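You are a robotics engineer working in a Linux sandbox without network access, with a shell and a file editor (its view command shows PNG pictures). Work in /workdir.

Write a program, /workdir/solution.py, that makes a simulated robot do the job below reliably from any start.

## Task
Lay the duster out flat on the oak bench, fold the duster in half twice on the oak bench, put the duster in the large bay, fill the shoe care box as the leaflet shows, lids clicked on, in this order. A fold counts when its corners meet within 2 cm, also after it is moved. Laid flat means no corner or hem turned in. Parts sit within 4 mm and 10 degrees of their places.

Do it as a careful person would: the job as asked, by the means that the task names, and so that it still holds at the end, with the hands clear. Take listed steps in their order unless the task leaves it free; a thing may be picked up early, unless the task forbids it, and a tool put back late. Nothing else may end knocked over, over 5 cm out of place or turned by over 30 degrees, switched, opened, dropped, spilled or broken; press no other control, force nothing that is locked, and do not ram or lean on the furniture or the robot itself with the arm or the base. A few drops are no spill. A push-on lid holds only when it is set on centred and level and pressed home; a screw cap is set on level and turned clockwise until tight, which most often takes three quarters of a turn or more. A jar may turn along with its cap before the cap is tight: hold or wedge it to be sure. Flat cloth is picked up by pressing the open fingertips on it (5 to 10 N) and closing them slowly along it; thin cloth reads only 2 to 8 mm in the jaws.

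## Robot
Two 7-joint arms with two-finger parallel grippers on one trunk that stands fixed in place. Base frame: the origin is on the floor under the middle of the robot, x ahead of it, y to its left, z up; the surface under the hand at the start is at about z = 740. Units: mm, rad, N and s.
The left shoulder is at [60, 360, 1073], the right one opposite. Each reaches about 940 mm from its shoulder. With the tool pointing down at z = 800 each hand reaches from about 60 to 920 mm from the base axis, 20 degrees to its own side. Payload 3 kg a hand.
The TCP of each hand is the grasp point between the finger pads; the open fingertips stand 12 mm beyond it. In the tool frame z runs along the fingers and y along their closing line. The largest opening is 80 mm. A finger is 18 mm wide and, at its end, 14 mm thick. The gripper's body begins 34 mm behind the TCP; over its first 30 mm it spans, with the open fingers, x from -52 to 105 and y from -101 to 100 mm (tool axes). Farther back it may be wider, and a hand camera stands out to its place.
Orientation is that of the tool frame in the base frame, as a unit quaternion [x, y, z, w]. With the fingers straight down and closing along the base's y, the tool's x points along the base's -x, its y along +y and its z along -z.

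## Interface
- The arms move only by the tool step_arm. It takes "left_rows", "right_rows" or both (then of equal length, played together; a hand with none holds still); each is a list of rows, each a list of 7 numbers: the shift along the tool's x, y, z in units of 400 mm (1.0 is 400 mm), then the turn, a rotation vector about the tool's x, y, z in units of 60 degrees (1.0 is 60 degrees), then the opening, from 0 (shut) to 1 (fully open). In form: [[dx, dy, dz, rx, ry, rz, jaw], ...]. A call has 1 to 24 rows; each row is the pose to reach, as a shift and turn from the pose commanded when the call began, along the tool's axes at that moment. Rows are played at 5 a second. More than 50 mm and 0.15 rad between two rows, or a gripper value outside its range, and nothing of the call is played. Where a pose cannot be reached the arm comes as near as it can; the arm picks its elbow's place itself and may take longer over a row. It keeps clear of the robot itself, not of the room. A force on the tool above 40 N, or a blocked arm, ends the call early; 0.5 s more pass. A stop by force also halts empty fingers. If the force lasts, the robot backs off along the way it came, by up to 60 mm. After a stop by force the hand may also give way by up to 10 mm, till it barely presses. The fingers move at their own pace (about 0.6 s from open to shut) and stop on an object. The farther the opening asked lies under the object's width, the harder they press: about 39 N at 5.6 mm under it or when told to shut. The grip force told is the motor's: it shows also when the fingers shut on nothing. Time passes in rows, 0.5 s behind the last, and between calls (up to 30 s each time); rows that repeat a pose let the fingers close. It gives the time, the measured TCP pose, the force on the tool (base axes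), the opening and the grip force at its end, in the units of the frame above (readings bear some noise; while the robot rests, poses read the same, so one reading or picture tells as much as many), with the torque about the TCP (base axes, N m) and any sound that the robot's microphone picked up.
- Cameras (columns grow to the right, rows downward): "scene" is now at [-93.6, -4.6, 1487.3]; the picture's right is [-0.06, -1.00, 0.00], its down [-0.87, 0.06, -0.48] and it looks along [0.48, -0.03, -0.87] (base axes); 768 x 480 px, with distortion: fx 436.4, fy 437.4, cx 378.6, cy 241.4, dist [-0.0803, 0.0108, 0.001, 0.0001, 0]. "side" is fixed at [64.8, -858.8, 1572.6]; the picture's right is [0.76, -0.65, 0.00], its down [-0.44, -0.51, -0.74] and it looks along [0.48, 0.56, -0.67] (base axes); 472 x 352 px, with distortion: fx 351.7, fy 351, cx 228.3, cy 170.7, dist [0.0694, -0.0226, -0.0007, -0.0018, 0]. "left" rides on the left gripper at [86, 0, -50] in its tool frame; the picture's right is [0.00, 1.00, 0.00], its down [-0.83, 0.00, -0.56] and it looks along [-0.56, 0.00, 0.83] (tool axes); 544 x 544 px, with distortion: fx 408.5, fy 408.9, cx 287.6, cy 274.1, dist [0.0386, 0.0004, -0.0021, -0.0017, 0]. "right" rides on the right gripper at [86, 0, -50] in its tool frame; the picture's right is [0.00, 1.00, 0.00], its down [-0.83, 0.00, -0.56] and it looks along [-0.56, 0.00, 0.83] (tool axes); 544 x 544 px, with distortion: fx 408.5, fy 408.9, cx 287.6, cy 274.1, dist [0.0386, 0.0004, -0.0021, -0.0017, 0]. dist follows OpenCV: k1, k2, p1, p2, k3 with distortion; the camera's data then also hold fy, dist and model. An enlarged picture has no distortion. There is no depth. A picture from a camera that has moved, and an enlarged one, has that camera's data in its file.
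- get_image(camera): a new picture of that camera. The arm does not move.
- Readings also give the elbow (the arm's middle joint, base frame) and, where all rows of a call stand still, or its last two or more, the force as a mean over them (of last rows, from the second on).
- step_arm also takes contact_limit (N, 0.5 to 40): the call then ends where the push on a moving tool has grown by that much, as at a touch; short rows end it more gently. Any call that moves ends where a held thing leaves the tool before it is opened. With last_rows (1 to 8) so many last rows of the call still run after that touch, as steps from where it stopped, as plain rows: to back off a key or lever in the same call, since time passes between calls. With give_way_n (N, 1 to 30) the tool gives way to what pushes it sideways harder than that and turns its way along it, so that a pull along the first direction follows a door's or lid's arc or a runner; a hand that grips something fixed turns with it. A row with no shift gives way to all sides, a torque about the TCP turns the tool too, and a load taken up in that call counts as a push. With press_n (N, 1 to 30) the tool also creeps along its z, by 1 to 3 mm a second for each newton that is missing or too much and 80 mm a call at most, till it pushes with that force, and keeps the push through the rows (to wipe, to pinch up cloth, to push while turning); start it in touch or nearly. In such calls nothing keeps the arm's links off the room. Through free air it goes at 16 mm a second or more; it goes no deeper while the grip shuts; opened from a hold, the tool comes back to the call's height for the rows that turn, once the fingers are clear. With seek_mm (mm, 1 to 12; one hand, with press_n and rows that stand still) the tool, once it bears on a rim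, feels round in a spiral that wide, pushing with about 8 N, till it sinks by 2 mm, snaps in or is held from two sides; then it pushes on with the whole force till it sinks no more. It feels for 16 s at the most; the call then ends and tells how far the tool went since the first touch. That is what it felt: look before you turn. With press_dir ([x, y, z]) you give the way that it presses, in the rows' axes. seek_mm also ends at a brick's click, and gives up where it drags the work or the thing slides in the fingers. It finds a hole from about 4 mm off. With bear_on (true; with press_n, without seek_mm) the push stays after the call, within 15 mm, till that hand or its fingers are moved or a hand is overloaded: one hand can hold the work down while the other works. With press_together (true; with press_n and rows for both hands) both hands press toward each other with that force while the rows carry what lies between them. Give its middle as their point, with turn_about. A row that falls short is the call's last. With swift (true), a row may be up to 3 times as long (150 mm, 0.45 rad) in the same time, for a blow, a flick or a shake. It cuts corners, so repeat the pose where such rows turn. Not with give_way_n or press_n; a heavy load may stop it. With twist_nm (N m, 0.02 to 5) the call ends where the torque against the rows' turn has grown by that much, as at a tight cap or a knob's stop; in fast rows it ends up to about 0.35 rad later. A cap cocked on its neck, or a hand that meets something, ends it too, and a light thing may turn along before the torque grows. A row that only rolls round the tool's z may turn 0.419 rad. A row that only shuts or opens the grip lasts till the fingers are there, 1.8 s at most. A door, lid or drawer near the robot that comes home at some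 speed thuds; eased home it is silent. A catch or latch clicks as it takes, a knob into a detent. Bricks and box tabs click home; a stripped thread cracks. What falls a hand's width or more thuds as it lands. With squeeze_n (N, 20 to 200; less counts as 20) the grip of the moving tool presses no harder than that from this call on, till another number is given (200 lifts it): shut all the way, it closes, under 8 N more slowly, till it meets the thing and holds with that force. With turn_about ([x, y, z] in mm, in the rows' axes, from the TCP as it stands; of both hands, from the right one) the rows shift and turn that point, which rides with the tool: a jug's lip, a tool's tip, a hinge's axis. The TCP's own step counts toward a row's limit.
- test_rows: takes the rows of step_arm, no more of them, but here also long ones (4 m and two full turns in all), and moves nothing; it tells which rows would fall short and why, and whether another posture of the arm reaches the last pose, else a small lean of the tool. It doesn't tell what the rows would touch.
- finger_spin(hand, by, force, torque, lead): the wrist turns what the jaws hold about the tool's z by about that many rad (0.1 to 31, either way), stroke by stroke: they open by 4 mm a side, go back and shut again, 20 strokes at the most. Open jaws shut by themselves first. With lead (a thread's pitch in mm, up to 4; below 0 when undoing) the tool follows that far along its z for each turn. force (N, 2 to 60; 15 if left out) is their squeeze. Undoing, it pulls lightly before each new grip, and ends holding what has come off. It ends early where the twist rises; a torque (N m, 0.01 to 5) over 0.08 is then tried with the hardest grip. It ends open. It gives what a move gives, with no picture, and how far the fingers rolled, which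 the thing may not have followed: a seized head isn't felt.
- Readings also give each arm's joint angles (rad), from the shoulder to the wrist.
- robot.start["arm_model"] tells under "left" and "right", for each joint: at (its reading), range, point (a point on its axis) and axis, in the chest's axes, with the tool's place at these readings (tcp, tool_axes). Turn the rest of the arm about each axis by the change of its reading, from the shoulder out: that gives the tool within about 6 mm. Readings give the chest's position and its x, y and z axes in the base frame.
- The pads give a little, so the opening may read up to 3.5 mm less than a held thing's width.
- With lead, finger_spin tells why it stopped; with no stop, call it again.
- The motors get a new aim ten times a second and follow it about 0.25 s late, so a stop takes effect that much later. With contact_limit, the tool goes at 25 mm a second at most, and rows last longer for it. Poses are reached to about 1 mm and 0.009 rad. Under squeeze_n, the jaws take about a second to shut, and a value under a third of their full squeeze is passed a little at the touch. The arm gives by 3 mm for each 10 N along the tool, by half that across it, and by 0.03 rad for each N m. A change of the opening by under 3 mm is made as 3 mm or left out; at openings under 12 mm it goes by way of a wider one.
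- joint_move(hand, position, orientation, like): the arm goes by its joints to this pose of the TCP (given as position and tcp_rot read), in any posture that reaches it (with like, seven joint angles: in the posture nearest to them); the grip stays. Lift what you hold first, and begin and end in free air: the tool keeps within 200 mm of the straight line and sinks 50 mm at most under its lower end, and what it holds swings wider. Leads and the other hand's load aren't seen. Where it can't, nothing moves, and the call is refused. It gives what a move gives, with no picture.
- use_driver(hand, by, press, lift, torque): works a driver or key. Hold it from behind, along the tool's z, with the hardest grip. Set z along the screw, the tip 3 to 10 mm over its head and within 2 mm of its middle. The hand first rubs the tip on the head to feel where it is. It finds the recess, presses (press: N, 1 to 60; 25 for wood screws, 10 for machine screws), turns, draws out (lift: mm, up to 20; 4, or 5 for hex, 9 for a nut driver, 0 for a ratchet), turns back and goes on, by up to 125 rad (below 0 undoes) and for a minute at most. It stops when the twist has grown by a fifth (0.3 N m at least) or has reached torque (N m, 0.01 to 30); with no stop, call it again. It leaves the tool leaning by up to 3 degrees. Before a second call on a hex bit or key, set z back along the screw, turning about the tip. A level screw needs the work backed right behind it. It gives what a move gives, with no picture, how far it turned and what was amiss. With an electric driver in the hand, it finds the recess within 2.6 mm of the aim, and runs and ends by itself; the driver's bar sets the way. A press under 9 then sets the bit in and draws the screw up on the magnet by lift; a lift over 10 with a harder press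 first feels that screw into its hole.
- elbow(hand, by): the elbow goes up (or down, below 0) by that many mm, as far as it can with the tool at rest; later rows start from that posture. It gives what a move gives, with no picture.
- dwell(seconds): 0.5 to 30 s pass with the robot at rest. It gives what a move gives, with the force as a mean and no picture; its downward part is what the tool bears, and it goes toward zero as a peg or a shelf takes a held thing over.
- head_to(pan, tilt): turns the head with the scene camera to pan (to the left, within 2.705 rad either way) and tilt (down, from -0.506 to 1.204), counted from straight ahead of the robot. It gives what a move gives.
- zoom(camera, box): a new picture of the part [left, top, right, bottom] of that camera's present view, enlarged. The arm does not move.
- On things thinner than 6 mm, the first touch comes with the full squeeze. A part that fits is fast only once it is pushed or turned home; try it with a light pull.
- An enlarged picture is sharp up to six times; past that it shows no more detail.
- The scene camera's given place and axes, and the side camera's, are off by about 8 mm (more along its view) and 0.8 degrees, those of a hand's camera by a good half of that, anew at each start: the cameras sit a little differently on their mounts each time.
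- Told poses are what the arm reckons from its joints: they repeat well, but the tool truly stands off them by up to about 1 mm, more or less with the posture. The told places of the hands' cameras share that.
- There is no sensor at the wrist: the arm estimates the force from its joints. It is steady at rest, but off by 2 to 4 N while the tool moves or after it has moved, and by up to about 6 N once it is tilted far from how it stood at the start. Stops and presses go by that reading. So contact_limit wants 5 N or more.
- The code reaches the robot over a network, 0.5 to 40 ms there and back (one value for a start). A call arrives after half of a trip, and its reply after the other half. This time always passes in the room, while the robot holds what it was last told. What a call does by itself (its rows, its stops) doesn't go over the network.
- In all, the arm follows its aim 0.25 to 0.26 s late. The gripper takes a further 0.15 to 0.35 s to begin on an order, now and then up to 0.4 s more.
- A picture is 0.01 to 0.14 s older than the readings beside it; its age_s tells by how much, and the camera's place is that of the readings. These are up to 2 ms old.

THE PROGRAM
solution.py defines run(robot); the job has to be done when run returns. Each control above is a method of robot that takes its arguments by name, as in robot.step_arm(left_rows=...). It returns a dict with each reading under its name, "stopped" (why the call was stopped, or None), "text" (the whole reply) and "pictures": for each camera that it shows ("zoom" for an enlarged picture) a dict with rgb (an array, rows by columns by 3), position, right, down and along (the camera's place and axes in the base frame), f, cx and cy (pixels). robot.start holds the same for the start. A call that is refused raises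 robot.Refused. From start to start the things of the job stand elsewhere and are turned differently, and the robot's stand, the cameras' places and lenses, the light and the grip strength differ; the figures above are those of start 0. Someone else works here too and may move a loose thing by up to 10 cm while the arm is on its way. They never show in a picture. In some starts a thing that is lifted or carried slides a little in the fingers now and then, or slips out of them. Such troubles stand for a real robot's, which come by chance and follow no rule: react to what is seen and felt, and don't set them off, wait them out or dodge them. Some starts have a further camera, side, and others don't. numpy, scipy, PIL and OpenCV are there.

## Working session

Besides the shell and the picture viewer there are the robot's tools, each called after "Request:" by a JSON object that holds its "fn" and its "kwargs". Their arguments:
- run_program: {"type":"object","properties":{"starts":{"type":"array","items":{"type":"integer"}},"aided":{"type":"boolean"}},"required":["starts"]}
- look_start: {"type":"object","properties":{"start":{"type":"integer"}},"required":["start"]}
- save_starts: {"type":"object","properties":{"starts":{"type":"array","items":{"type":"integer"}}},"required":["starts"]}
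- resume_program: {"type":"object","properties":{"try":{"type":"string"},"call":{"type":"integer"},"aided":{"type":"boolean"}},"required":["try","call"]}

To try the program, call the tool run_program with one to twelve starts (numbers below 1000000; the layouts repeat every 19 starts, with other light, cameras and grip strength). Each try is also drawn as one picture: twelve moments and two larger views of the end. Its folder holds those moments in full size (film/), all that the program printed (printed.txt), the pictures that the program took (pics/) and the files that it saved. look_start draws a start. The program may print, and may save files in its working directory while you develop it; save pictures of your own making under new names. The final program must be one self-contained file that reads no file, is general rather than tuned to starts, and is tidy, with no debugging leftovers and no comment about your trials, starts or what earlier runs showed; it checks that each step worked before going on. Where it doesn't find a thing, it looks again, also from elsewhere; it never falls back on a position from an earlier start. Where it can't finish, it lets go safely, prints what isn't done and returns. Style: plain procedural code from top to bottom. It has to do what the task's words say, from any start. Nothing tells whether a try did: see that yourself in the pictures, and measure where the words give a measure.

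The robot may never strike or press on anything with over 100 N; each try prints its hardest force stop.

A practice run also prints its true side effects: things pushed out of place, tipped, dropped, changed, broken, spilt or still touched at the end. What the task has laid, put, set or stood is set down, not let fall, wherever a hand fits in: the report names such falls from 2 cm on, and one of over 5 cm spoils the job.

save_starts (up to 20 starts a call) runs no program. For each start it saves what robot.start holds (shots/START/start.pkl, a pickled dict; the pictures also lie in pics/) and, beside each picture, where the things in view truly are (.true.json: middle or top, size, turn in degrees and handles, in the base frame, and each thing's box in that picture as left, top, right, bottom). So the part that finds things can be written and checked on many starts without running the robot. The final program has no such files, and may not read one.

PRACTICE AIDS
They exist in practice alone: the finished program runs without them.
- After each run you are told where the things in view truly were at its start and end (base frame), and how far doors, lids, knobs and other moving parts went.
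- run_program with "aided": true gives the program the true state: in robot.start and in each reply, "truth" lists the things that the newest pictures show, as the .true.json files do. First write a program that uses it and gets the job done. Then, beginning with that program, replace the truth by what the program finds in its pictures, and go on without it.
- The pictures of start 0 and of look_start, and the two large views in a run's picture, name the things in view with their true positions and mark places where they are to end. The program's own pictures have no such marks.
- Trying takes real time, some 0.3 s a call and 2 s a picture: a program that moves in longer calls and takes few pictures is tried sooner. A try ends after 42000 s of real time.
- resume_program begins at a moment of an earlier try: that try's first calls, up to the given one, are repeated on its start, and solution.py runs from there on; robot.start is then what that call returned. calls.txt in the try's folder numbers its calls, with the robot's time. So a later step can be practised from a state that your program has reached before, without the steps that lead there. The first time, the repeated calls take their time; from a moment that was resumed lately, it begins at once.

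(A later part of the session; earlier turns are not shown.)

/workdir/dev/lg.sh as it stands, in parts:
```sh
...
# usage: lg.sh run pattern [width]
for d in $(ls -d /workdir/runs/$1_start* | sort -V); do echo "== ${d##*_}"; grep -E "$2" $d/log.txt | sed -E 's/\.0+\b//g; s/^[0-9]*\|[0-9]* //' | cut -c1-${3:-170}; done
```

Request:
{"fn": "run_program", "kwargs": {"starts": [190,191,192,193,194,195,196,197,199,201,202,205], "aided": true}}

```text
start 190: the program ran to its end; ended at 192 s after 138 calls; force stops 1, the hardest at 40 N; side effects: none; picture: runs/052_start190/film.png
truly, at the start (base frame, mm): duster middle [439.0, -38.0, 758.0], its own corners [[504.0, -127.0, 757.0], [449.0, -74.0, 741.0], [364.0, -21.0, 741.0], [402.0, -136.0, 746.0]], 27% lying open; oak bench top [645.0, -62.0, 740.0], turned -90.0 degrees; large bay top [488.0, -406.0, 748.0], turned -96.0 degrees; shoe care box middle [550.0, -412.0, 758.0], turned -96.0 degrees; polish tin middle [471.0, 247.0, 755.0], turned -94.0 degrees; polish tin middle [482.0, 397.0, 755.0], turned -94.0 degrees; polish tin middle [476.0, 322.0, 755.0], turned -94.0 degrees; polish dauber middle [692.0, 326.0, 790.0], turned -94.0 degrees; polish dauber middle [697.0, 386.0, 790.0], turned -94.0 degrees; shining brush middle [631.0, 270.0, 763.0], turned -94.0 degrees; polish lid middle [561.0, 316.0, 750.0], turned -94.0 degrees; polish lid middle [555.0, 241.0, 750.0], turned -94.0 degrees; polish lid middle [567.0, 390.0, 750.0], turned -94.0 degrees; shoe care leaflet middle [775.0, -62.0, 873.0], turned -90.0 degrees; polish tray middle [576.0, 315.0, 756.0], turned -94.0 degrees
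truly, at the end (base frame, mm): duster middle [514.0, -166.0, 746.0], its own corners [[476.0, -70.0, 742.0], [444.0, -112.0, 741.0], [456.0, -83.0, 741.0], [452.0, -97.0, 741.0]], 28% lying open; oak bench top [645.0, -62.0, 740.0], turned -90.0 degrees; large bay top [488.0, -406.0, 748.0], turned -96.0 degrees; shoe care box middle [550.0, -412.0, 758.0], turned -96.0 degrees; polish tin middle [471.0, 247.0, 755.0], turned -94.0 degrees; polish tin middle [482.0, 397.0, 755.0], turned -94.0 degrees; polish tin middle [476.0, 322.0, 755.0], turned -94.0 degrees; polish dauber middle [692.0, 326.0, 790.0], turned -94.0 degrees; polish dauber middle [697.0, 386.0, 790.0], turned -94.0 degrees; shining brush middle [631.0, 270.0, 763.0], turned -94.0 degrees; polish lid middle [561.0, 316.0, 750.0], turned -94.0 degrees; polish lid middle [555.0, 241.0, 750.0], turned -94.0 degrees; polish lid middle [567.0, 390.0, 750.0], turned -94.0 degrees; polish tray middle [576.0, 315.0, 756.0], turned -94.0 degrees; yellow t-shirt middle [742.0, 549.0, 772.0], its own corners (two of the hem, then the upper outer ends) [[821.0, 553.0, 741.0], [749.0, 545.0, 741.0], [693.0, 648.0, 741.0], [796.0, 472.0, 741.0]], the middle of its top edge [658.0, 572.0, 745.0], 20% lying open

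start 191: the program ran to its end; ended at 697 s after 491 calls; force stops 0; side effects: none; picture: runs/052_start191/film.png
truly, at the start (base frame, mm): duster middle [539.0, -138.0, 758.0], its own corners [[604.0, -227.0, 757.0], [549.0, -174.0, 741.0], [464.0, -121.0, 741.0], [502.0, -236.0, 746.0]], 27% lying open; oak bench top [745.0, -162.0, 740.0], turned -90.0 degrees; large bay top [546.0, -499.0, 748.0], turned -82.0 degrees; shoe care box middle [608.0, -490.0, 758.0], turned -82.0 degrees; polish tin middle [563.0, 116.0, 755.0], turned -91.0 degrees; polish tin middle [564.0, 266.0, 755.0], turned -91.0 degrees; polish tin middle [564.0, 191.0, 755.0], turned -91.0 degrees; polish dauber middle [779.0, 209.0, 790.0], turned -91.0 degrees; polish dauber middle [779.0, 269.0, 790.0], turned -91.0 degrees; shining brush middle [721.0, 149.0, 763.0], turned -91.0 degrees; polish lid middle [649.0, 190.0, 750.0], turned -91.0 degrees; polish lid middle [648.0, 115.0, 750.0], turned -91.0 degrees; polish lid middle [649.0, 265.0, 750.0], turned -91.0 degrees; polish tray middle [664.0, 190.0, 756.0], turned -91.0 degrees; shoe care leaflet middle [884.0, -172.0, 873.0], turned -92.0 degrees
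truly, at the end (base frame, mm): duster middle [548.0, -502.0, 752.0], its own corners [[475.0, -439.0, 750.0], [473.0, -441.0, 749.0], [469.0, -445.0, 759.0], [469.0, -439.0, 750.0]], 26% lying open; oak bench top [745.0, -162.0, 740.0], turned -90.0 degrees; large bay top [546.0, -499.0, 748.0], turned -82.0 degrees; shoe care box middle [608.0, -490.0, 758.0], turned -82.0 degrees; polish tin middle [671.0, -415.0, 758.0], turned -71.0 degrees; polish tin middle [678.0, -480.0, 758.0], turned -71.0 degrees; polish tin middle [689.0, -546.0, 758.0], turned -69.0 degrees; polish dauber middle [728.0, -389.0, 793.0], turned -80.0 degrees; polish dauber middle [753.0, -554.0, 793.0], turned -83.0 degrees; shining brush middle [741.0, -470.0, 766.0], turned -82.0 degrees; polish lid middle [671.0, -415.0, 767.0], turned -71.0 degrees; polish lid middle [678.0, -480.0, 767.0], turned -48.0 degrees; polish lid middle [689.0, -546.0, 767.0], turned -63.0 degrees; polish tray middle [664.0, 191.0, 756.0], turned -90.0 degrees

start 192: the program ran to its end; ended at 153 s after 116 calls; force stops 0; side effects: none; picture: runs/052_start192/film.png
truly, at the start (base frame, mm): duster middle [539.0, 62.0, 758.0], its own corners [[604.0, -27.0, 757.0], [549.0, 26.0, 741.0], [464.0, 79.0, 741.0], [502.0, -36.0, 746.0]], 27% lying open; oak bench top [745.0, 38.0, 740.0], turned -90.0 degrees; large bay top [617.0, -260.0, 748.0], turned -98.0 degrees; shoe care box middle [679.0, -268.0, 758.0], turned -98.0 degrees; polish tin middle [560.0, 293.0, 755.0], turned -90.0 degrees; polish tin middle [560.0, 443.0, 755.0], turned -90.0 degrees; polish tin middle [560.0, 368.0, 755.0], turned -90.0 degrees; polish dauber middle [775.0, 388.0, 790.0], turned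 -90.0 degrees; polish dauber middle [775.0, 448.0, 790.0], turned -90.0 degrees; shining brush middle [718.0, 328.0, 763.0], turned -90.0 degrees; polish lid middle [645.0, 368.0, 750.0], turned -90.0 degrees; polish lid middle [645.0, 293.0, 750.0], turned -90.0 degrees; polish lid middle [645.0, 443.0, 750.0], turned -90.0 degrees; polish tray middle [660.0, 368.0, 756.0], turned -90.0 degrees
truly, at the end (base frame, mm): duster middle [557.0, 56.0, 745.0], its own corners [[621.0, 127.0, 741.0], [618.0, 117.0, 741.0], [624.0, 128.0, 752.0], [631.0, 127.0, 741.0]], 25% lying open; oak bench top [745.0, 38.0, 740.0], turned -90.0 degrees; large bay top [617.0, -260.0, 748.0], turned -98.0 degrees; shoe care box middle [679.0, -268.0, 758.0], turned -98.0 degrees; polish tin middle [560.0, 293.0, 755.0], turned -90.0 degrees; polish tin middle [560.0, 443.0, 755.0], turned -90.0 degrees; polish tin middle [560.0, 368.0, 755.0], turned -90.0 degrees; polish dauber middle [775.0, 388.0, 790.0], turned -90.0 degrees; polish dauber middle [775.0, 448.0, 790.0], turned -90.0 degrees; shining brush middle [718.0, 328.0, 763.0], turned -90.0 degrees; polish lid middle [645.0, 368.0, 750.0], turned -90.0 degrees; polish lid middle [645.0, 293.0, 750.0], turned -90.0 degrees; polish lid middle [645.0, 443.0, 750.0], turned -90.0 degrees; polish tray middle [660.0, 368.0, 756.0], turned -90.0 degrees

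start 193: the program ran to its end; ended at 699 s after 486 calls; force stops 0; side effects: none; picture: runs/052_start193/film.png
truly, at the start (base frame, mm): duster middle [539.0, -38.0, 758.0], its own corners [[604.0, -127.0, 757.0], [549.0, -74.0, 741.0], [464.0, -21.0, 741.0], [502.0, -136.0, 746.0]], 27% lying open; oak bench top [745.0, -62.0, 740.0], turned -90.0 degrees; large bay top [568.0, -354.0, 748.0], turned -105.0 degrees; shoe care box middle [629.0, -370.0, 758.0], turned -105.0 degrees; polish tin middle [574.0, 218.0, 755.0], turned -91.0 degrees; polish tin middle [576.0, 368.0, 755.0], turned -91.0 degrees; polish tin middle [575.0, 293.0, 755.0], turned -91.0 degrees; polish dauber middle [790.0, 310.0, 790.0], turned -91.0 degrees; polish dauber middle [791.0, 370.0, 790.0], turned -91.0 degrees; shining brush middle [733.0, 251.0, 763.0], turned -91.0 degrees; polish lid middle [660.0, 292.0, 750.0], turned -91.0 degrees; polish lid middle [659.0, 217.0, 750.0], turned -91.0 degrees; polish lid middle [661.0, 367.0, 750.0], turned -91.0 degrees; polish tray middle [675.0, 292.0, 756.0], turned -91.0 degrees; shoe care leaflet middle [875.0, -62.0, 873.0], turned -90.0 degrees
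truly, at the end (base frame, mm): duster middle [573.0, -361.0, 752.0], its own corners [[531.0, -275.0, 750.0], [528.0, -277.0, 749.0], [522.0, -276.0, 758.0], [522.0, -274.0, 749.0]], 26% lying open; oak bench top [745.0, -62.0, 740.0], turned -90.0 degrees; large bay top [570.0, -358.0, 748.0], turned -106.0 degrees; shoe care box middle [630.0, -375.0, 758.0], turned -106.0 degrees; polish tin middle [719.0, -330.0, 758.0], turned -95.0 degrees; polish tin middle [700.0, -394.0, 758.0], turned -96.0 degrees; polish tin middle [682.0, -459.0, 758.0], turned -95.0 degrees; polish dauber middle [782.0, -332.0, 793.0], turned -100.0 degrees; polish dauber middle [737.0, -492.0, 793.0], turned -65.0 degrees; shining brush middle [757.0, -413.0, 766.0], turned -106.0 degrees; polish lid middle [719.0, -330.0, 767.0], turned -95.0 degrees; polish lid middle [700.0, -394.0, 767.0], turned -98.0 degrees; polish lid middle [682.0, -459.0, 767.0], turned -96.0 degrees; polish tray middle [675.0, 292.0, 756.0], turned -91.0 degrees

start 194: the program ran to its end; ended at 680 s after 483 calls; force stops 0; side effects: none; picture: runs/052_start194/film.png
truly, at the start (base frame, mm): duster middle [489.0, 12.0, 758.0], its own corners [[554.0, -77.0, 757.0], [499.0, -24.0, 741.0], [414.0, 29.0, 741.0], [452.0, -86.0, 746.0]], 27% lying open; oak bench top [695.0, -12.0, 740.0], turned -90.0 degrees; large bay top [536.0, -343.0, 748.0], turned -97.0 degrees; shoe care box middle [598.0, -350.0, 758.0], turned -97.0 degrees; polish tin middle [510.0, 244.0, 755.0], turned -90.0 degrees; polish tin middle [510.0, 394.0, 755.0], turned -90.0 degrees; polish tin middle [510.0, 319.0, 755.0], turned -90.0 degrees; polish dauber middle [725.0, 338.0, 790.0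], turned -90.0 degrees; polish dauber middle [725.0, 398.0, 790.0], turned -90.0 degrees; shining brush middle [668.0, 278.0, 763.0], turned -90.0 degrees; polish lid middle [595.0, 318.0, 750.0], turned -90.0 degrees; polish lid middle [595.0, 243.0, 750.0], turned -90.0 degrees; polish lid middle [595.0, 393.0, 750.0], turned -90.0 degrees; polish tray middle [610.0, 318.0, 756.0], turned -90.0 degrees; shoe care leaflet middle [825.0, -12.0, 873.0], turned -90.0 degrees
truly, at the end (base frame, mm): duster middle [537.0, -350.0, 753.0], its own corners [[503.0, -255.0, 754.0], [475.0, -270.0, 749.0], [479.0, -268.0, 750.0], [478.0, -283.0, 752.0]], 27% lying open; oak bench top [695.0, -12.0, 740.0], turned -90.0 degrees; large bay top [538.0, -344.0, 748.0], turned -97.0 degrees; shoe care box middle [600.0, -351.0, 758.0], turned -97.0 degrees; polish tin middle [680.0, -294.0, 758.0], turned -86.0 degrees; polish tin middle [670.0, -360.0, 758.0], turned -86.0 degrees; polish tin middle [665.0, -424.0, 758.0], turned -87.0 degrees; polish dauber middle [743.0, -284.0, 793.0], turned -89.0 degrees; polish dauber middle [724.0, -449.0, 793.0], turned -55.0 degrees; shining brush middle [735.0, -366.0, 766.0], turned -96.0 degrees; polish lid middle [680.0, -294.0, 767.0], turned -87.0 degrees; polish lid middle [670.0, -360.0, 767.0], turned -86.0 degrees; polish lid middle [665.0, -424.0, 767.0], turned -86.0 degrees; polish tray middle [610.0, 319.0, 756.0], turned -90.0 degrees

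start 195: the program ran to its end; ended at 714 s after 502 calls; force stops 0; side effects: none; picture: runs/052_start195/film.png
truly, at the start (base frame, mm): duster middle [489.0, 62.0, 758.0], its own corners [[554.0, -27.0, 757.0], [499.0, 26.0, 741.0], [414.0, 79.0, 741.0], [452.0, -36.0, 746.0]], 27% lying open; oak bench top [695.0, 38.0, 740.0], turned -90.0 degrees; large bay top [540.0, -303.0, 748.0], turned -97.0 degrees; shoe care box middle [602.0, -311.0, 758.0], turned -97.0 degrees; polish tin middle [507.0, 316.0, 755.0], turned -95.0 degrees; polish tin middle [520.0, 466.0, 755.0], turned -95.0 degrees; polish tin middle [513.0, 391.0, 755.0], turned -95.0 degrees; polish dauber middle [729.0, 392.0, 790.0], turned -95.0 degrees; polish dauber middle [734.0, 452.0, 790.0], turned -95.0 degrees; shining brush middle [667.0, 338.0, 763.0], turned -95.0 degrees; polish lid middle [598.0, 384.0, 750.0], turned -95.0 degrees; polish lid middle [591.0, 309.0, 750.0], turned -95.0 degrees; polish lid middle [605.0, 458.0, 750.0], turned -95.0 degrees; polish tray middle [613.0, 382.0, 756.0], turned -95.0 degrees; shoe care leaflet middle [825.0, 38.0, 873.0], turned -90.0 degrees
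truly, at the end (base frame, mm): duster middle [534.0, -317.0, 752.0], its own corners [[474.0, -237.0, 750.0], [476.0, -245.0, 749.0], [467.0, -248.0, 759.0], [475.0, -237.0, 751.0]], 26% lying open; oak bench top [695.0, 38.0, 740.0], turned -90.0 degrees; large bay top [538.0, -307.0, 748.0], turned -99.0 degrees; shoe care box middle [600.0, -317.0, 758.0], turned -99.0 degrees; polish tin middle [682.0, -261.0, 758.0], turned -102.0 degrees; polish tin middle [672.0, -328.0, 758.0], turned -154.0 degrees; polish tin middle [662.0, -392.0, 758.0], turned -97.0 degrees; polish dauber middle [744.0, -255.0, 793.0], turned -97.0 degrees; polish dauber middle [720.0, -419.0, 793.0], turned -61.0 degrees; shining brush middle [734.0, -338.0, 766.0], turned -99.0 degrees; polish lid middle [682.0, -261.0, 767.0], turned -93.0 degrees; polish lid middle [672.0, -328.0, 767.0], turned -93.0 degrees; polish lid middle [662.0, -392.0, 767.0], turned -93.0 degrees; polish tray middle [613.0, 382.0, 756.0], turned -95.0 degrees

start 196: the program ran to its end; ended at 577 s after 421 calls; force stops 2, the hardest at 40 N; side effects: none; picture: runs/052_start196/film.png
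truly, at the start (base frame, mm): duster middle [439.0, 12.0, 758.0], its own corners [[504.0, -77.0, 757.0], [449.0, -24.0, 741.0], [364.0, 29.0, 741.0], [402.0, -86.0, 746.0]], 27% lying open; oak bench top [645.0, -12.0, 740.0], turned -90.0 degrees; large bay top [481.0, -314.0, 748.0], turned -121.0 degrees; shoe care box middle [535.0, -346.0, 758.0], turned -121.0 degrees; polish tin middle [474.0, 269.0, 755.0], turned -90.0 degrees; polish tin middle [473.0, 419.0, 755.0], turned -90.0 degrees; polish tin middle [473.0, 344.0, 755.0], turned -90.0 degrees; polish dauber middle [688.0, 366.0, 790.0], turned -90.0 degrees; polish dauber middle [688.0, 426.0, 790.0], turned -90.0 degrees; shining brush middle [632.0, 305.0, 763.0], turned -90.0 degrees; polish lid middle [558.0, 344.0, 750.0], turned -90.0 degrees; polish lid middle [559.0, 269.0, 750.0], turned -90.0 degrees; polish lid middle [558.0, 419.0, 750.0], turned -90.0 degrees; polish tray middle [573.0, 345.0, 756.0], turned -90.0 degrees; shoe care leaflet middle [775.0, -12.0, 873.0], turned -90.0 degrees
truly, at the end (base frame, mm): duster middle [480.0, -322.0, 752.0], its own corners [[464.0, -225.0, 749.0], [453.0, -235.0, 749.0], [442.0, -231.0, 753.0], [454.0, -226.0, 749.0]], 27% lying open; oak bench top [645.0, -12.0, 740.0], turned -90.0 degrees; large bay top [481.0, -314.0, 748.0], turned -121.0 degrees; shoe care box middle [535.0, -346.0, 758.0], turned -121.0 degrees; polish tin middle [632.0, -326.0, 758.0], turned -116.0 degrees; polish tin middle [598.0, -383.0, 758.0], turned -109.0 degrees; polish tin middle [564.0, -439.0, 758.0], turned -110.0 degrees; polish dauber middle [688.0, 366.0, 790.0], turned -89.0 degrees; polish dauber middle [507.0, -352.0, 763.0], turned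 -10.0 degrees; shining brush middle [649.0, -415.0, 766.0], turned -121.0 degrees; polish lid middle [632.0, -326.0, 767.0], turned -119.0 degrees; polish lid middle [598.0, -383.0, 767.0], turned -110.0 degrees; polish lid middle [564.0, -439.0, 767.0], turned -121.0 degrees; polish tray middle [573.0, 345.0, 756.0], turned -89.0 degrees; shoe care leaflet middle [775.0, -12.0, 873.0], turned -90.0 degrees; yellow t-shirt middle [742.0, 599.0, 772.0], its own corners (two of the hem, then the upper outer ends) [[821.0, 603.0, 741.0], [749.0, 595.0, 741.0], [693.0, 698.0, 741.0], [796.0, 522.0, 741.0]], the middle of its top edge [658.0, 622.0, 745.0], 20% lying open

start 197: the program ran to its end; ended at 679 s after 483 calls; force stops 0; side effects: none; picture: runs/052_start197/film.png
truly, at the start (base frame, mm): duster middle [439.0, -38.0, 758.0], its own corners [[504.0, -127.0, 757.0], [449.0, -74.0, 741.0], [364.0, -21.0, 741.0], [402.0, -136.0, 746.0]], 27% lying open; oak bench top [645.0, -62.0, 740.0], turned -90.0 degrees; large bay top [466.0, -317.0, 748.0], turned -117.0 degrees; shoe care box middle [522.0, -345.0, 758.0], turned -117.0 degrees; polish tin middle [493.0, 231.0, 755.0], turned -91.0 degrees; polish tin middle [494.0, 381.0, 755.0], turned -91.0 degrees; polish tin middle [493.0, 306.0, 755.0], turned -91.0 degrees; polish dauber middle [709.0, 324.0, 790.0], turned -91.0 degrees; polish dauber middle [709.0, 384.0, 790.0], turned -91.0 degrees; shining brush middle [651.0, 264.0, 763.0], turned -91.0 degrees; polish lid middle [578.0, 305.0, 750.0], turned -91.0 degrees; polish lid middle [578.0, 230.0, 750.0], turned -91.0 degrees; polish lid middle [579.0, 380.0, 750.0], turned -91.0 degrees; polish tray middle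 [593.0, 305.0, 756.0], turned -91.0 degrees; shoe care leaflet middle [781.0, -58.0, 873.0], turned -90.0 degrees; ironing press plug middle [1105.0, 190.0, 928.0], turned 90.0 degrees
truly, at the end (base frame, mm): duster middle [473.0, -317.0, 753.0], its own corners [[457.0, -221.0, 752.0], [443.0, -231.0, 749.0], [431.0, -233.0, 755.0], [447.0, -232.0, 751.0]], 27% lying open; oak bench top [645.0, -62.0, 740.0], turned -90.0 degrees; large bay top [467.0, -319.0, 748.0], turned -117.0 degrees; shoe care box middle [522.0, -347.0, 758.0], turned -117.0 degrees; polish tin middle [616.0, -321.0, 758.0], turned -103.0 degrees; polish tin middle [586.0, -378.0, 758.0], turned -107.0 degrees; polish tin middle [558.0, -438.0, 758.0], turned -109.0 degrees; polish dauber middle [680.0, -334.0, 793.0], turned -110.0 degrees; polish dauber middle [604.0, -481.0, 793.0], turned -60.0 degrees; shining brush middle [642.0, -409.0, 766.0], turned -116.0 degrees; polish lid middle [616.0, -321.0, 767.0], turned -104.0 degrees; polish lid middle [586.0, -378.0, 767.0], turned -106.0 degrees; polish lid middle [558.0, -438.0, 767.0], turned -106.0 degrees; polish tray middle [593.0, 305.0, 756.0], turned -91.0 degrees; yellow t-shirt middle [742.0, 549.0, 772.0], its own corners (two of the hem, then the upper outer ends) [[821.0, 553.0, 741.0], [749.0, 545.0, 741.0], [693.0, 648.0, 741.0], [796.0, 472.0, 741.0]], the middle of its top edge [658.0, 572.0, 745.0], 20% lying open

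start 199: the program ran to its end; ended at 120 s after 89 calls; force stops 0; side effects: none; picture: runs/052_start199/film.png
truly, at the start (base frame, mm): duster middle [489.0, 62.0, 758.0], its own corners [[554.0, -27.0, 757.0], [499.0, 26.0, 741.0], [414.0, 79.0, 741.0], [452.0, -36.0, 746.0]], 27% lying open; oak bench top [695.0, 38.0, 740.0], turned -90.0 degrees; large bay top [555.0, -264.0, 748.0], turned -121.0 degrees; shoe care box middle [609.0, -296.0, 758.0], turned -121.0 degrees; polish tin middle [538.0, 334.0, 755.0], turned -93.0 degrees; polish tin middle [546.0, 484.0, 755.0], turned -93.0 degrees; polish tin middle [542.0, 409.0, 755.0], turned -93.0 degrees; polish dauber middle [758.0, 418.0, 790.0], turned -93.0 degrees; polish dauber middle [761.0, 478.0, 790.0], turned -93.0 degrees; shining brush middle [698.0, 361.0, 763.0], turned -93.0 degrees; polish lid middle [627.0, 405.0, 750.0], turned -93.0 degrees; polish lid middle [623.0, 330.0, 750.0], turned -93.0 degrees; polish lid middle [631.0, 480.0, 750.0], turned -93.0 degrees; shoe care leaflet middle [835.0, 43.0, 873.0], turned -90.0 degrees; polish tray middle [642.0, 404.0, 756.0], turned -93.0 degrees
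truly, at the end (base frame, mm): duster middle [502.0, 70.0, 742.0], its own corners [[464.0, 223.0, 741.0], [458.0, 221.0, 754.0], [650.0, 13.0, 741.0], [647.0, 9.0, 741.0]], 51% lying open; oak bench top [695.0, 38.0, 740.0], turned -90.0 degrees; large bay top [555.0, -264.0, 748.0], turned -121.0 degrees; shoe care box middle [609.0, -296.0, 758.0], turned -121.0 degrees; polish tin middle [538.0, 334.0, 755.0], turned -93.0 degrees; polish tin middle [546.0, 484.0, 755.0], turned -93.0 degrees; polish tin middle [542.0, 409.0, 755.0], turned -93.0 degrees; polish dauber middle [758.0, 418.0, 790.0], turned -93.0 degrees; polish dauber middle [761.0, 478.0, 790.0], turned -93.0 degrees; shining brush middle [698.0, 361.0, 763.0], turned -93.0 degrees; polish lid middle [627.0, 405.0, 750.0], turned -93.0 degrees; polish lid middle [623.0, 330.0, 750.0], turned -93.0 degrees; polish lid middle [631.0, 480.0, 750.0], turned -93.0 degrees; polish tray middle [642.0, 404.0, 756.0], turned -93.0 degrees

start 201: the program ran to its end; ended at 774 s after 554 calls; force stops 1, the hardest at 40 N; side effects: none; picture: runs/052_start201/film.png
truly, at the start (base frame, mm): duster middle [439.0, -88.0, 758.0], its own corners [[504.0, -177.0, 757.0], [449.0, -124.0, 741.0], [364.0, -71.0, 741.0], [402.0, -186.0, 746.0]], 27% lying open; oak bench top [645.0, -112.0, 740.0], turned -90.0 degrees; large bay top [478.0, -354.0, 748.0], turned -117.0 degrees; shoe care box middle [534.0, -382.0, 758.0], turned -117.0 degrees; polish tin middle [478.0, 170.0, 755.0], turned -87.0 degrees; polish tin middle [470.0, 319.0, 755.0], turned -87.0 degrees; polish tin middle [474.0, 244.0, 755.0], turned -87.0 degrees; polish dauber middle [688.0, 275.0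, 790.0], turned -87.0 degrees; polish dauber middle [685.0, 335.0, 790.0], turned -87.0 degrees; shining brush middle [634.0, 213.0, 763.0], turned -87.0 degrees; polish lid middle [559.0, 249.0, 750.0], turned -87.0 degrees; polish lid middle [563.0, 174.0, 750.0], turned -87.0 degrees; polish lid middle [555.0, 324.0, 750.0], turned -87.0 degrees; polish tray middle [574.0, 250.0, 756.0], turned -87.0 degrees; shoe care leaflet middle [775.0, -112.0, 873.0], turned -90.0 degrees
truly, at the end (base frame, mm): duster middle [479.0, -360.0, 752.0], its own corners [[442.0, -265.0, 751.0], [449.0, -273.0, 749.0], [456.0, -267.0, 754.0], [462.0, -267.0, 751.0]], 27% lying open; oak bench top [645.0, -112.0, 740.0], turned -90.0 degrees; large bay top [475.0, -354.0, 748.0], turned -117.0 degrees; shoe care box middle [530.0, -383.0, 758.0], turned -117.0 degrees; polish tin middle [625.0, -357.0, 758.0], turned -104.0 degrees; polish tin middle [594.0, -415.0, 758.0], turned -100.0 degrees; polish tin middle [564.0, -475.0, 758.0], turned -98.0 degrees; polish dauber middle [688.0, 275.0, 790.0], turned -87.0 degrees; polish dauber middle [416.0, -97.0, 751.0], turned 9.0 degrees; shining brush middle [651.0, -444.0, 766.0], turned -117.0 degrees; polish lid middle [625.0, -357.0, 767.0], turned -110.0 degrees; polish lid middle [594.0, -415.0, 767.0], turned -103.0 degrees; polish lid middle [564.0, -475.0, 767.0], turned -103.0 degrees; shoe care leaflet middle [775.0, -112.0, 873.0], turned -90.0 degrees; polish tray middle [574.0, 249.0, 756.0], turned -87.0 degrees; yellow t-shirt middle [742.0, 499.0, 772.0], its own corners (two of the hem, then the upper outer ends) [[821.0, 503.0, 741.0], [749.0, 495.0, 741.0], [693.0, 597.0, 741.0], [797.0, 422.0, 741.0]],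 the middle of its top edge [658.0, 521.0, 745.0], 20% lying open

start 202: the program ran to its end; ended at 250 s after 201 calls; force stops 0; side effects: none; picture: runs/052_start202/film.png
truly, at the start (base frame, mm): duster middle [439.0, -138.0, 758.0], its own corners [[504.0, -227.0, 757.0], [449.0, -174.0, 741.0], [364.0, -121.0, 741.0], [402.0, -236.0, 746.0]], 27% lying open; oak bench top [645.0, -162.0, 740.0], turned -90.0 degrees; large bay top [458.0, -450.0, 748.0], turned -115.0 degrees; shoe care box middle [515.0, -475.0, 758.0], turned -115.0 degrees; polish tin middle [458.0, 122.0, 755.0], turned -94.0 degrees; polish tin middle [469.0, 272.0, 755.0], turned -94.0 degrees; polish tin middle [464.0, 197.0, 755.0], turned -94.0 degrees; polish dauber middle [680.0, 201.0, 790.0], turned -94.0 degrees; polish dauber middle [684.0, 261.0, 790.0], turned -94.0 degrees; shining brush middle [618.0, 145.0, 763.0], turned -94.0 degrees; polish lid middle [549.0, 190.0, 750.0], turned -94.0 degrees; polish lid middle [543.0, 116.0, 750.0], turned -94.0 degrees; polish lid middle [554.0, 265.0, 750.0], turned -94.0 degrees; polish tray middle [563.0, 189.0, 756.0], turned -94.0 degrees; shoe care leaflet middle [788.0, -174.0, 873.0], turned -92.0 degrees; yellow t-shirt middle [742.0, 449.0, 772.0], its own corners (two of the hem, then the upper outer ends) [[821.0, 453.0, 741.0], [749.0, 445.0, 741.0], [693.0, 548.0, 741.0], [797.0, 372.0, 741.0]], the middle of its top edge [658.0, 472.0, 745.0], 20% lying open
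truly, at the end (base frame, mm): duster middle [553.0, -250.0, 744.0], its own corners [[517.0, -168.0, 742.0], [512.0, -173.0, 741.0], [518.0, -152.0, 742.0], [532.0, -146.0, 741.0]], 29% lying open; oak bench top [645.0, -162.0, 740.0], turned -90.0 degrees; large bay top [458.0, -450.0, 748.0], turned -115.0 degrees; shoe care box middle [515.0, -475.0, 758.0], turned -115.0 degrees; polish tin middle [458.0, 122.0, 755.0], turned -94.0 degrees; polish tin middle [469.0, 272.0, 755.0], turned -94.0 degrees; polish tin middle [464.0, 197.0, 755.0], turned -94.0 degrees; polish dauber middle [680.0, 201.0, 790.0], turned -94.0 degrees; polish dauber middle [684.0, 261.0, 790.0], turned -94.0 degrees; shining brush middle [618.0, 145.0, 763.0], turned -94.0 degrees; polish lid middle [549.0, 190.0, 750.0], turned -94.0 degrees; polish lid middle [543.0, 116.0, 750.0], turned -94.0 degrees; polish lid middle [554.0, 265.0, 750.0], turned -94.0 degrees; yellow t-shirt middle [742.0, 449.0, 772.0], its own corners (two of the hem, then the upper outer ends) [[821.0, 453.0, 741.0], [749.0, 445.0, 741.0], [693.0, 548.0, 741.0], [797.0, 372.0, 741.0]], the middle of its top edge [658.0, 472.0, 745.0], 20% lying open; polish tray middle [563.0, 189.0, 756.0], turned -94.0 degrees; shoe care leaflet middle [788.0, -174.0, 873.0], turned -92.0 degrees

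start 205: the program ran to its end; ended at 191 s after 137 calls; force stops 0; side effects: none; picture: runs/052_start205/film.png
truly, at the start (base frame, mm): duster middle [589.0, 12.0, 758.0], its own corners [[654.0, -77.0, 757.0], [599.0, -24.0, 741.0], [514.0, 29.0, 741.0], [552.0, -86.0, 746.0]], 27% lying open; oak bench top [795.0, -12.0, 740.0], turned -90.0 degrees; large bay top [605.0, -251.0, 748.0], turned -112.0 degrees; shoe care box middle [663.0, -274.0, 758.0], turned -112.0 degrees; polish tin middle [608.0, 294.0, 755.0], turned -98.0 degrees; polish tin middle [629.0, 443.0, 755.0], turned -98.0 degrees; polish tin middle [619.0, 369.0, 755.0], turned -98.0 degrees; polish dauber middle [835.0, 358.0, 790.0], turned -98.0 degrees; polish dauber middle [843.0, 418.0, 790.0], turned -98.0 degrees; shining brush middle [770.0, 307.0, 763.0], turned -98.0 degrees; polish lid middle [703.0, 357.0, 750.0], turned -98.0 degrees; polish lid middle [693.0, 282.0, 750.0], turned -98.0 degrees; polish lid middle [714.0, 431.0, 750.0], turned -98.0 degrees; polish tray middle [718.0, 355.0, 756.0], turned -98.0 degrees
truly, at the end (base frame, mm): duster middle [697.0, -57.0, 748.0], its own corners [[668.0, 44.0, 741.0], [632.0, 6.0, 741.0], [672.0, 39.0, 743.0], [679.0, 14.0, 742.0]], 27% lying open; oak bench top [795.0, -12.0, 740.0], turned -90.0 degrees; large bay top [605.0, -251.0, 748.0], turned -112.0 degrees; shoe care box middle [663.0, -274.0, 758.0], turned -112.0 degrees; polish tin middle [608.0, 294.0, 755.0], turned -98.0 degrees; polish tin middle [629.0, 443.0, 755.0], turned -98.0 degrees; polish tin middle [619.0, 369.0, 755.0], turned -98.0 degrees; polish dauber middle [835.0, 358.0, 790.0], turned -98.0 degrees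; polish dauber middle [843.0, 418.0, 790.0], turned -98.0 degrees; shining brush middle [770.0, 307.0, 763.0], turned -98.0 degrees; polish lid middle [703.0, 357.0, 750.0], turned -98.0 degrees; polish lid middle [693.0, 282.0, 750.0], turned -98.0 degrees; polish lid middle [714.0, 431.0, 750.0], turned -98.0 degrees; polish tray middle [718.0, 355.0, 756.0], turned -98.0 degrees
```

```bash
cd /workdir; for d in $(ls -d runs/052_start* | sort -V); do echo "== ${d##*_}"; grep -E 'SPREAD|FOLD1|OPEN|PRINT S|behind|again|landed2|pinched|Error|box moved|stopped' $d/log.txt | sed -E 's/^[0-9]*\|[0-9]* //; s/\.0+\b//g' | sed -E 's/pinched \[\[(right|left),\[[^]]*,([0-9.]*)\],([0-9.]*)\]\]/P\1 z\2 o\3/; s/pinched .*\],([0-9.]*)\],.*\],([0-9.]*)\]\]/P \1 \2/; s/OPEN ([0-9.]*) \[\[.*\]\] /OPEN \1 /; s/\[\[1[0-9]*,[0-9]*,[0-9]*,[0-9]*\],/(/; s/\[\[[23][0-9]*,[0-9]*,[0-9]*,[0-9]*\],/(/; s/  TEXT stopped in row ([0-9]*) \((.*) hand\): (.{20}).*/STOP \2 \3/' | awk '{printf "%s; ", $0} END {print ""}' | cut -c1-1150; done
```

```text
== start190
Pleft z756.3 o1.9; Pright z753.9 o2.4; OPEN 1 (6,0]; STOP right the force on the too; P 0 1.9; OPEN 0.98 (14,0]; P 2.4 1.9; FOLD1 L[-8,3,12] R[-4,-1,2][741,741] (5,-2]; FOLD1 L[-4,-9,12] R[1,-3,3][741,741] (6,-1]; P 4.3 7.2; behind 0; again [18.8,-18.4,2]; landed2 [T[0,-7,25],3[0,-15,17],2[42,3,2],B[-3,-24,1]]; SPREAD 53/53[[14,3,1],[-16,-7,0],[30,21,1]] z741 (18,-4]; SPREAD 53/53[[14,3,0],[-16,-7,0],[29,22,1]] z741 (19,85]; SPREAD 53/53[[14,3,0],[-16,-7,0],[29,21,1]] z741 (19,85]; PRINT Stopped: the duster does not lie folded in four; 
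== start191
Pleft z756.6 o1.7; Pright z753.9 o2.6; OPEN 0.99 (7,1]; P 2.3 2; FOLD1 L[-8,5,11] R[2,1,1][742,741] (9,-2]; FOLD1 L[-5,-10,11] R[-1,2,2][742,741] (9,-2]; P 4 7.9; behind 0; again [0.64,2.6,0]; landed2 [T[2,-14,34],3[7,-21,5],2[19,-14,6],B[-4,-6,1]]; SPREAD 34/34[[-4,1,7],[-29,16,0],[-7,8,1]] z741 (9,1]; SPREAD 33/33[[-4,0,8],[-29,17,0],[-6,8,2]] z741 (9,98]; Pright z759.3 o4.3; SPREAD 30/30[[-4,0,8],[-25,16,0],[-4,7,1]] z741 (8,98]; Pright z759.9 o4.3; bay SPREAD 12/8[[-6,-1,9],[-3,4,-1],[-1,6,0]] z750 [-73.8,-83.9] [80.2,73.4]; STOP right the held thing left ;   TEXT the right tool went since the first touch: [1.3, 3.4, -12.3] / stopped in row 3 (right hand): it sank and bears again, or is held from two sides; the commanded pose is now the measured one;   TEXT the right tool went since the first touch: [-2.8, 0.7, -11.9] / stopped in row 3 (right hand): it sank and bears again, or is held from two sides; the commanded pose is now the measured one;   TEXT the right tool went since the first touch: [-0.2, -1.4, -27.1] / stopped in row 3 (right hand): it sank and bears again, or is held from two sides; the commanded pose is now the me
== start192
Pleft z756.5 o1.8; Pright z754.1 o2.4; OPEN 1 (7,0]; P 2.4 1.8; FOLD1 L[-8,4,13] R[-5,-5,4][741,741] (6,-3]; FOLD1 L[-4,-9,13] R[5,-5,5][741,741] (9,-3]; P 2.8 4.1; behind 0; again [-1.5,2.4,0]; landed2 [T[1,-6,27],3[5,-19,22],2[16,-22,1],B[13,-12,1]]; SPREAD 17/16[[-7,-1,11],[-14,9,0],[-10,-1,0]] z741 (35,4]; SPREAD 17/16[[-7,-1,11],[-12,11,0],[-10,1,0]] z741 (24,-3]; PRINT Stopped: the duster does not lie folded in four; 
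== start193
Pleft z756 o1.9; Pright z753.8 o2.4; OPEN 0.99 (6,-1]; P 2.4 1.9; FOLD1 L[-9,5,12] R[-1,2,6][741,741] (8,-3]; FOLD1 L[-4,-9,12] R[-3,0,6][741,741] (8,-18]; FOLD1 L[-5,-9,12] R[-3,0,6][741,741] (9,-17]; FOLD1 L[-5,-9,12] R[-3,0,6][741,741] (9,-17]; FOLD1 L[-5,-9,12] R[-3,-1,6][741,741] (8,-2]; P 3.1 3.8; behind 0; again [-0.97,-0.18,0]; landed2 [T[1,-12,34],3[6,-24,8],2[24,-14,2],B[13,-20,1]]; SPREAD 16/16[[-3,1,7],[-15,6,0],[-4,11,0]] z741 (12,1]; SPREAD 16/16[[-4,2,8],[-15,6,0],[-3,11,0]] z741 (11,62]; SPREAD 16/16[[-4,2,8],[-15,5,0],[-5,11,0]] z741 (12,64]; SPREAD 16/16[[-4,1,8],[-15,5,0],[-4,11,0]] z741 (13,75]; Pright z760.4 o3.6; SPREAD 14/14[[-3,2,8],[-13,5,0],[-2,11,0]] z741 (10,77]; Pright z759.2 o3.8; bay SPREAD 11/8[[-3,1,9],[-2,6,0],[0,8,1]] z749 [-75.5,-102.9] [107.3,97.3]; bay SPREAD 11/8[[-3,1,9],[-2,6,0],[0,8,1]] z749 [-75.8,-102.7] [106.9,96.7]; bay SPREAD 11/8[[-3,1,9],[-2,6,0],[0,8,1]] z749 [-70.8,-77.6] [81.4,71.5];   TEXT the right tool went since the first touch: [-3.8, -5, -2.2] / stopped in row 3 (right hand): it sank and bears again, or is held from two sides; the commanded pose is now the measured one;   TEX
== start194
Pleft z755.7 o2; Pright z753.9 o2.7; OPEN 0.98 (6,1]; P 2.4 2; FOLD1 L[-6,2,13] R[-3,-5,4][741,741] (7,0]; FOLD1 L[-3,-6,13] R[5,-3,3][741,741] (6,-14]; FOLD1 L[-3,-6,13] R[5,-3,3][741,741] (6,-14]; FOLD1 L[-3,-7,13] R[5,-3,3][741,741] (6,-13]; FOLD1 L[-3,-6,13] R[6,-3,3][741,741] (6,-11]; P 4.8 4.8; behind 0; again [16.7,-11.5,2]; landed2 [T[3,-21,17],3[1,-13,19],2[39,4,3],B[-4,-13,1]]; SPREAD 46/46[[13,-3,0],[-18,3,0],[25,21,2]] z741 (14,1]; SPREAD 46/46[[13,-2,0],[-19,4,0],[24,21,1]] z741 (17,82]; Pright z762.2 o3.7; SPREAD 48/48[[13,-3,-1],[-16,2,-1],[28,21,0]] z742 (20,82]; Pright z760.1 o3.1; bay SPREAD 38/38[[15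,-1,-2],[13,-4,-3],[31,22,2]] z752 [-81.6,-102.8] [104.6,95.7]; bay SPREAD 38/38[[15,-1,-2],[13,-4,-3],[31,22,2]] z752 [-81.1,-103.1] [104.1,95.3]; bay SPREAD 38/38[[15,-1,-2],[13,-4,-3],[31,22,2]] z752 [-76.6,-83.9] [76.6,84.3];   TEXT the right tool went since the first touch: [-0.6, -2.3, -28.1] / stopped in row 3 (right hand): it sank and bears again, or is held from two sides; the commanded pose is now the measured one;   TEXT the right tool went since the first touch: [-0.5, -0.7, -26.5] / stopped in row 3 (right
== start195
Pleft z756.2 o1.9; Pright z753.9 o2.5; OPEN 0.99 (7,2]; P 2.2 1.9; FOLD1 L[-6,5,12] R[3,2,3][741,741] (6,-2]; FOLD1 L[-5,-7,12] R[-2,2,3][741,741] (7,-22]; FOLD1 L[-5,-7,12] R[-1,3,3][741,741] (8,-3]; P 4.7 4.3; behind 0; again [-0.45,0.97,0]; landed2 [T[1,-8,31],3[1,-19,9],2[17,-17,3],B[9,-18,1]]; SPREAD 12/11[[-3,-5,8],[-11,-2,0],[-4,0,0]] z741 (9,-1]; SPREAD 13/13[[-3,-5,9],[-12,-4,0],[-3,-1,0]] z741 (9,78]; Pright z762.4 o3.1; SPREAD 15/15[[-3,-6,8],[-15,-1,0],[-4,-2,0]] z741 (9,77]; SPREAD 17/16[[-1,-6,7],[-16,0,0],[-3,-1,0]] z741 (12,76]; Pright z762.5 o4; bay SPREAD 16/14[[-12,-7,8],[-8,3,-2],[0,0,-1]] z751 [-80.6,-95.2] [79.8,64.5]; STOP left the held thing left ; STOP right the held thing left ; STOP right the held thing left ;   TEXT the right tool went since the first touch: [-1.2, 0.2, -6.7] / stopped in row 3 (right hand): it sank and bears again, or is held from two sides; the commanded pose is now the measured one; STOP right the held thing left ;   TEXT the right tool went since the first touch: [0.9, -0.6, -6.4] / stopped in row 3 (right hand): it sank and bears again, or is held from two sides; the commanded pose i
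== start196
Pleft z756 o1.8; Pright z753.9 o2.5; OPEN 1 (9,-1]; STOP left the force on the too; P 2.4 1.9; FOLD1 L[-3,-8,13] R[-1,-9,0][741,741] (8,-3]; FOLD1 L[7,-4,13] R[8,-1,0][741,741] (6,-11]; FOLD1 L[7,-3,13] R[9,-1,0][741,741] (8,-5]; P 4.5 3.1; behind 0; again [1.2,-8,0]; landed2 [T[2,-19,14],3[1,-13,9],2[25,-10,1],B[5,-20,1]]; SPREAD 23/23[[21,-7,0],[-2,-8,0],[18,2,0]] z741 (14,0]; SPREAD 24/24[[21,-6,0],[-2,-9,0],[18,1,0]] z741 (14,68]; Pright z763.1 o3.9; SPREAD 23/23[[12,-11,0],[-3,-7,0],[18,1,0]] z741 (14,68]; Pright z761.6 o3.4; bay SPREAD 23/23[[-11,-8,4],[-8,4,0],[6,8,0]] z749 [-80.4,-90.5] [83.4,69.3];   TEXT the right tool went since the first touch: [-1.2, 0.5, -6.7] / stopped in row 3 (right hand): it sank and bears again, or is held from two sides; the commanded pose is now the measured one; STOP left the force on the too; STOP right the held thing left ; PRINT Stopped: the right hand does not get where it should; 
== start197
Pleft z756.5 o1.7; Pright z754 o2.5; OPEN 0.99 (6,3]; P 2.5 2; FOLD1 L[-6,3,12] R[1,-2,1][742,741] (7,3]; FOLD1 L[-3,-7,12] R[2,1,1][742,741] (6,0]; P 3.6 2.8; behind 0; again [0,0.63,0]; landed2 [T[1,-17,17],3[0,-11,10],2[24,-8,1],B[-8,-5,1]]; SPREAD 33/33[[9,-5,-1],[-20,10,-1],[12,6,-1]] z742 (16,-1]; SPREAD 33/33[[9,-5,-1],[-20,11,-1],[12,6,-1]] z742 (8,60]; Pright z761.3 o2.2; SPREAD 32/32[[8,-7,1],[-18,10,-1],[13,5,-1]] z742 (9,60]; SPREAD 31/31[[8,-6,1],[-18,11,-1],[13,6,-1]] z742 (9,63]; Pright z759.9 o2; bay SPREAD 28/28[[-8,-14,4],[-1,-5,-2],[13,4,1]] z751 [-82.1,-100.6] [105.3,100.5]; bay SPREAD 28/28[[-8,-14,4],[-1,-5,-2],[13,4,1]] z751 [-81.6,-99.8] [105.3,100.9]; bay SPREAD 28/28[[-8,-14,4],[-1,-5,-2],[13,4,1]] z751 [-73.6,-75.4] [84.3,83.3];   TEXT the right tool went since the first touch: [0.1, -0.3, -6.3] / stopped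 in row 3 (right hand): it sank and bears again, or is held from two sides; the commanded pose is now the measured one;   TEXT the right tool went since the first touch: [-0.4, 0.2, -26.6] / stopped in row 3 (right hand): it sank and bears again, or is held from two sides; the commanded pose is now the mea
== start199
Pleft z756 o1.8; Pright z753.5 o2.4; OPEN 0.98 (5,-4]; P 2.4 2; FOLD1 L[-5,3,13] R[5,-1,0][741,741] (7,-4]; FOLD1 L[-6,3,13] R[5,1,0][741,741] (10,43]; FOLD1 L[-6,3,13] R[5,1,0][741,741] (10,43]; PRINT Stopped: the first fold has come apart; 
== start201
Pleft z756.2 o1.7; Pright z753.8 o2.6; OPEN 0.99 (7,2]; P 2.3 2; FOLD1 L[-7,-2,12] R[-1,-4,1][741,741] (4,2]; FOLD1 L[1,-7,12] R[3,-1,1][741,741] (7,-15]; FOLD1 L[1,-7,12] R[3,-1,1][741,741] (7,-15]; FOLD1 L[2,-7,12] R[4,-2,1][741,741] (7,-5]; P 4.3 3.5; behind 0; again [-13,19.1,2]; landed2 [T[8,-21,16],3[2,-15,10],2[6,-42,1],B[-20,-14,0]]; SPREAD 47/47[[-6,-14,1],[-47,-4,0],[-18,-30,0]] z741 (13,5]; SPREAD 47/47[[-6,-13,1],[-47,-4,0],[-18,-30,0]] z741 (14,68]; Pright z760.2 o2.9; SPREAD 38/38[[-7,-10,4],[-37,-2,0],[-7,-26,0]] z741 (9,70]; SPREAD 38/38[[-5,-8,2],[-36,0,0],[-8,-25,1]] z741 (8,66]; Pright z759.7 o3.2; bay SPREAD 21/21[[-3,-5,3],[-11,-9,-2],[-7,-20,0]] z751 [-77.7,-79.3] [102.7,69.1]; bay SPREAD 21/21[[-3,-5,3],[-11,-9,-2],[-7,-20,0]] z751 [-77.6,-100.4] [105.5,99.4]; bay SPREAD 21/21[[-3,-5,3],[-11,-9,-2],[-7,-20,0]] z751 [-73.8,-80.5] [86.7,69.9];   TEXT the right tool went since the first touch: [1.2, 0, -5.6] / stopped in row 3 (right hand): it sank and bears again, or is held from two sides; the commanded pose is now the measured one;   TEXT the right tool went since the first touch: [0.8, -0.7, -5.8] / stopped i
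== start202
Pleft z756.5 o1.8; Pright z754.3 o2.3; OPEN 0.99 (6,2]; P 2.3 2; FOLD1 L[-5,4,12] R[7,2,0][741,741] (5,1]; FOLD1 L[-5,-6,11] R[-2,8,0][741,741] (10,-2]; P 3.1 2.5; behind 0; again [0.98,-0.71,0]; landed2 [T[0,-20,38],3[0,2,28],2[17,-14,2],B[11,-16,1]]; SPREAD 33/33[[-10,-11,1],[-32,-8,0],[-26,-6,1]] z741 (9,-5]; SPREAD 34/34[[-11,-10,0],[-33,-7,0],[-27,-5,1]] z741 (8,61]; Pright z759.6 o0; Pright z758.6 o0; Pright z758 o0; SPREAD 34/34[[-11,-10,1],[-33,-7,0],[-27,-5,2]] z741 (8,61]; Pright z760.2 o0; Pright z758.8 o0; Pright z758.1 o0; SPREAD 33/33[[-11,-11,1],[-33,-7,0],[-26,-5,2]] z741 (8,60]; SPREAD 34/34[[-11,-12,0],[-33,-7,0],[-25,-5,1]] z741 (8,66]; Pright z760 o0; Pright z758.8 o0; Pright z758.3 o0; SPREAD 34/34[[-11,-10,1],[-33,-7,0],[-26,-4,1]] z741 (8,65]; PRINT Stopped: the folded duster could not be picked up; 
== start205
Pleft z756.7 o1.9; Pright z754.5 o2.4; OPEN 0.98 (6,-1]; P 2.4 1.9; FOLD1 L[0,-4,12] R[5,-3,0][741,741] (7,-1]; FOLD1 L[3,-2,12] R[4,4,0][741,741] (12,-4]; P 3 3.8; behind 0; again [15,6,2]; landed2 [T[5,-24,12],3[1,-13,9],2[31,-26,2],B[-17,-47,1]]; SPREAD 52/52[[19,-16,1],[-26,-41,-1],[21,-19,-1]] z742 (24,-1]; SPREAD 53/53[[20,-13,1],[-23,-43,-1],[22,-17,-1]] z742 (23,74]; Pright z760.3 o3; SPREAD 52/52[[23,-13,1],[-19,-44,-1],[27,-18,-1]] z742 (23,77]; SPREAD 52/52[[23,-13,1],[-19,-44,-1],[27,-18,-1]] z742 (24,77]; PRINT Stopped: the duster does not lie folded in four; 
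```

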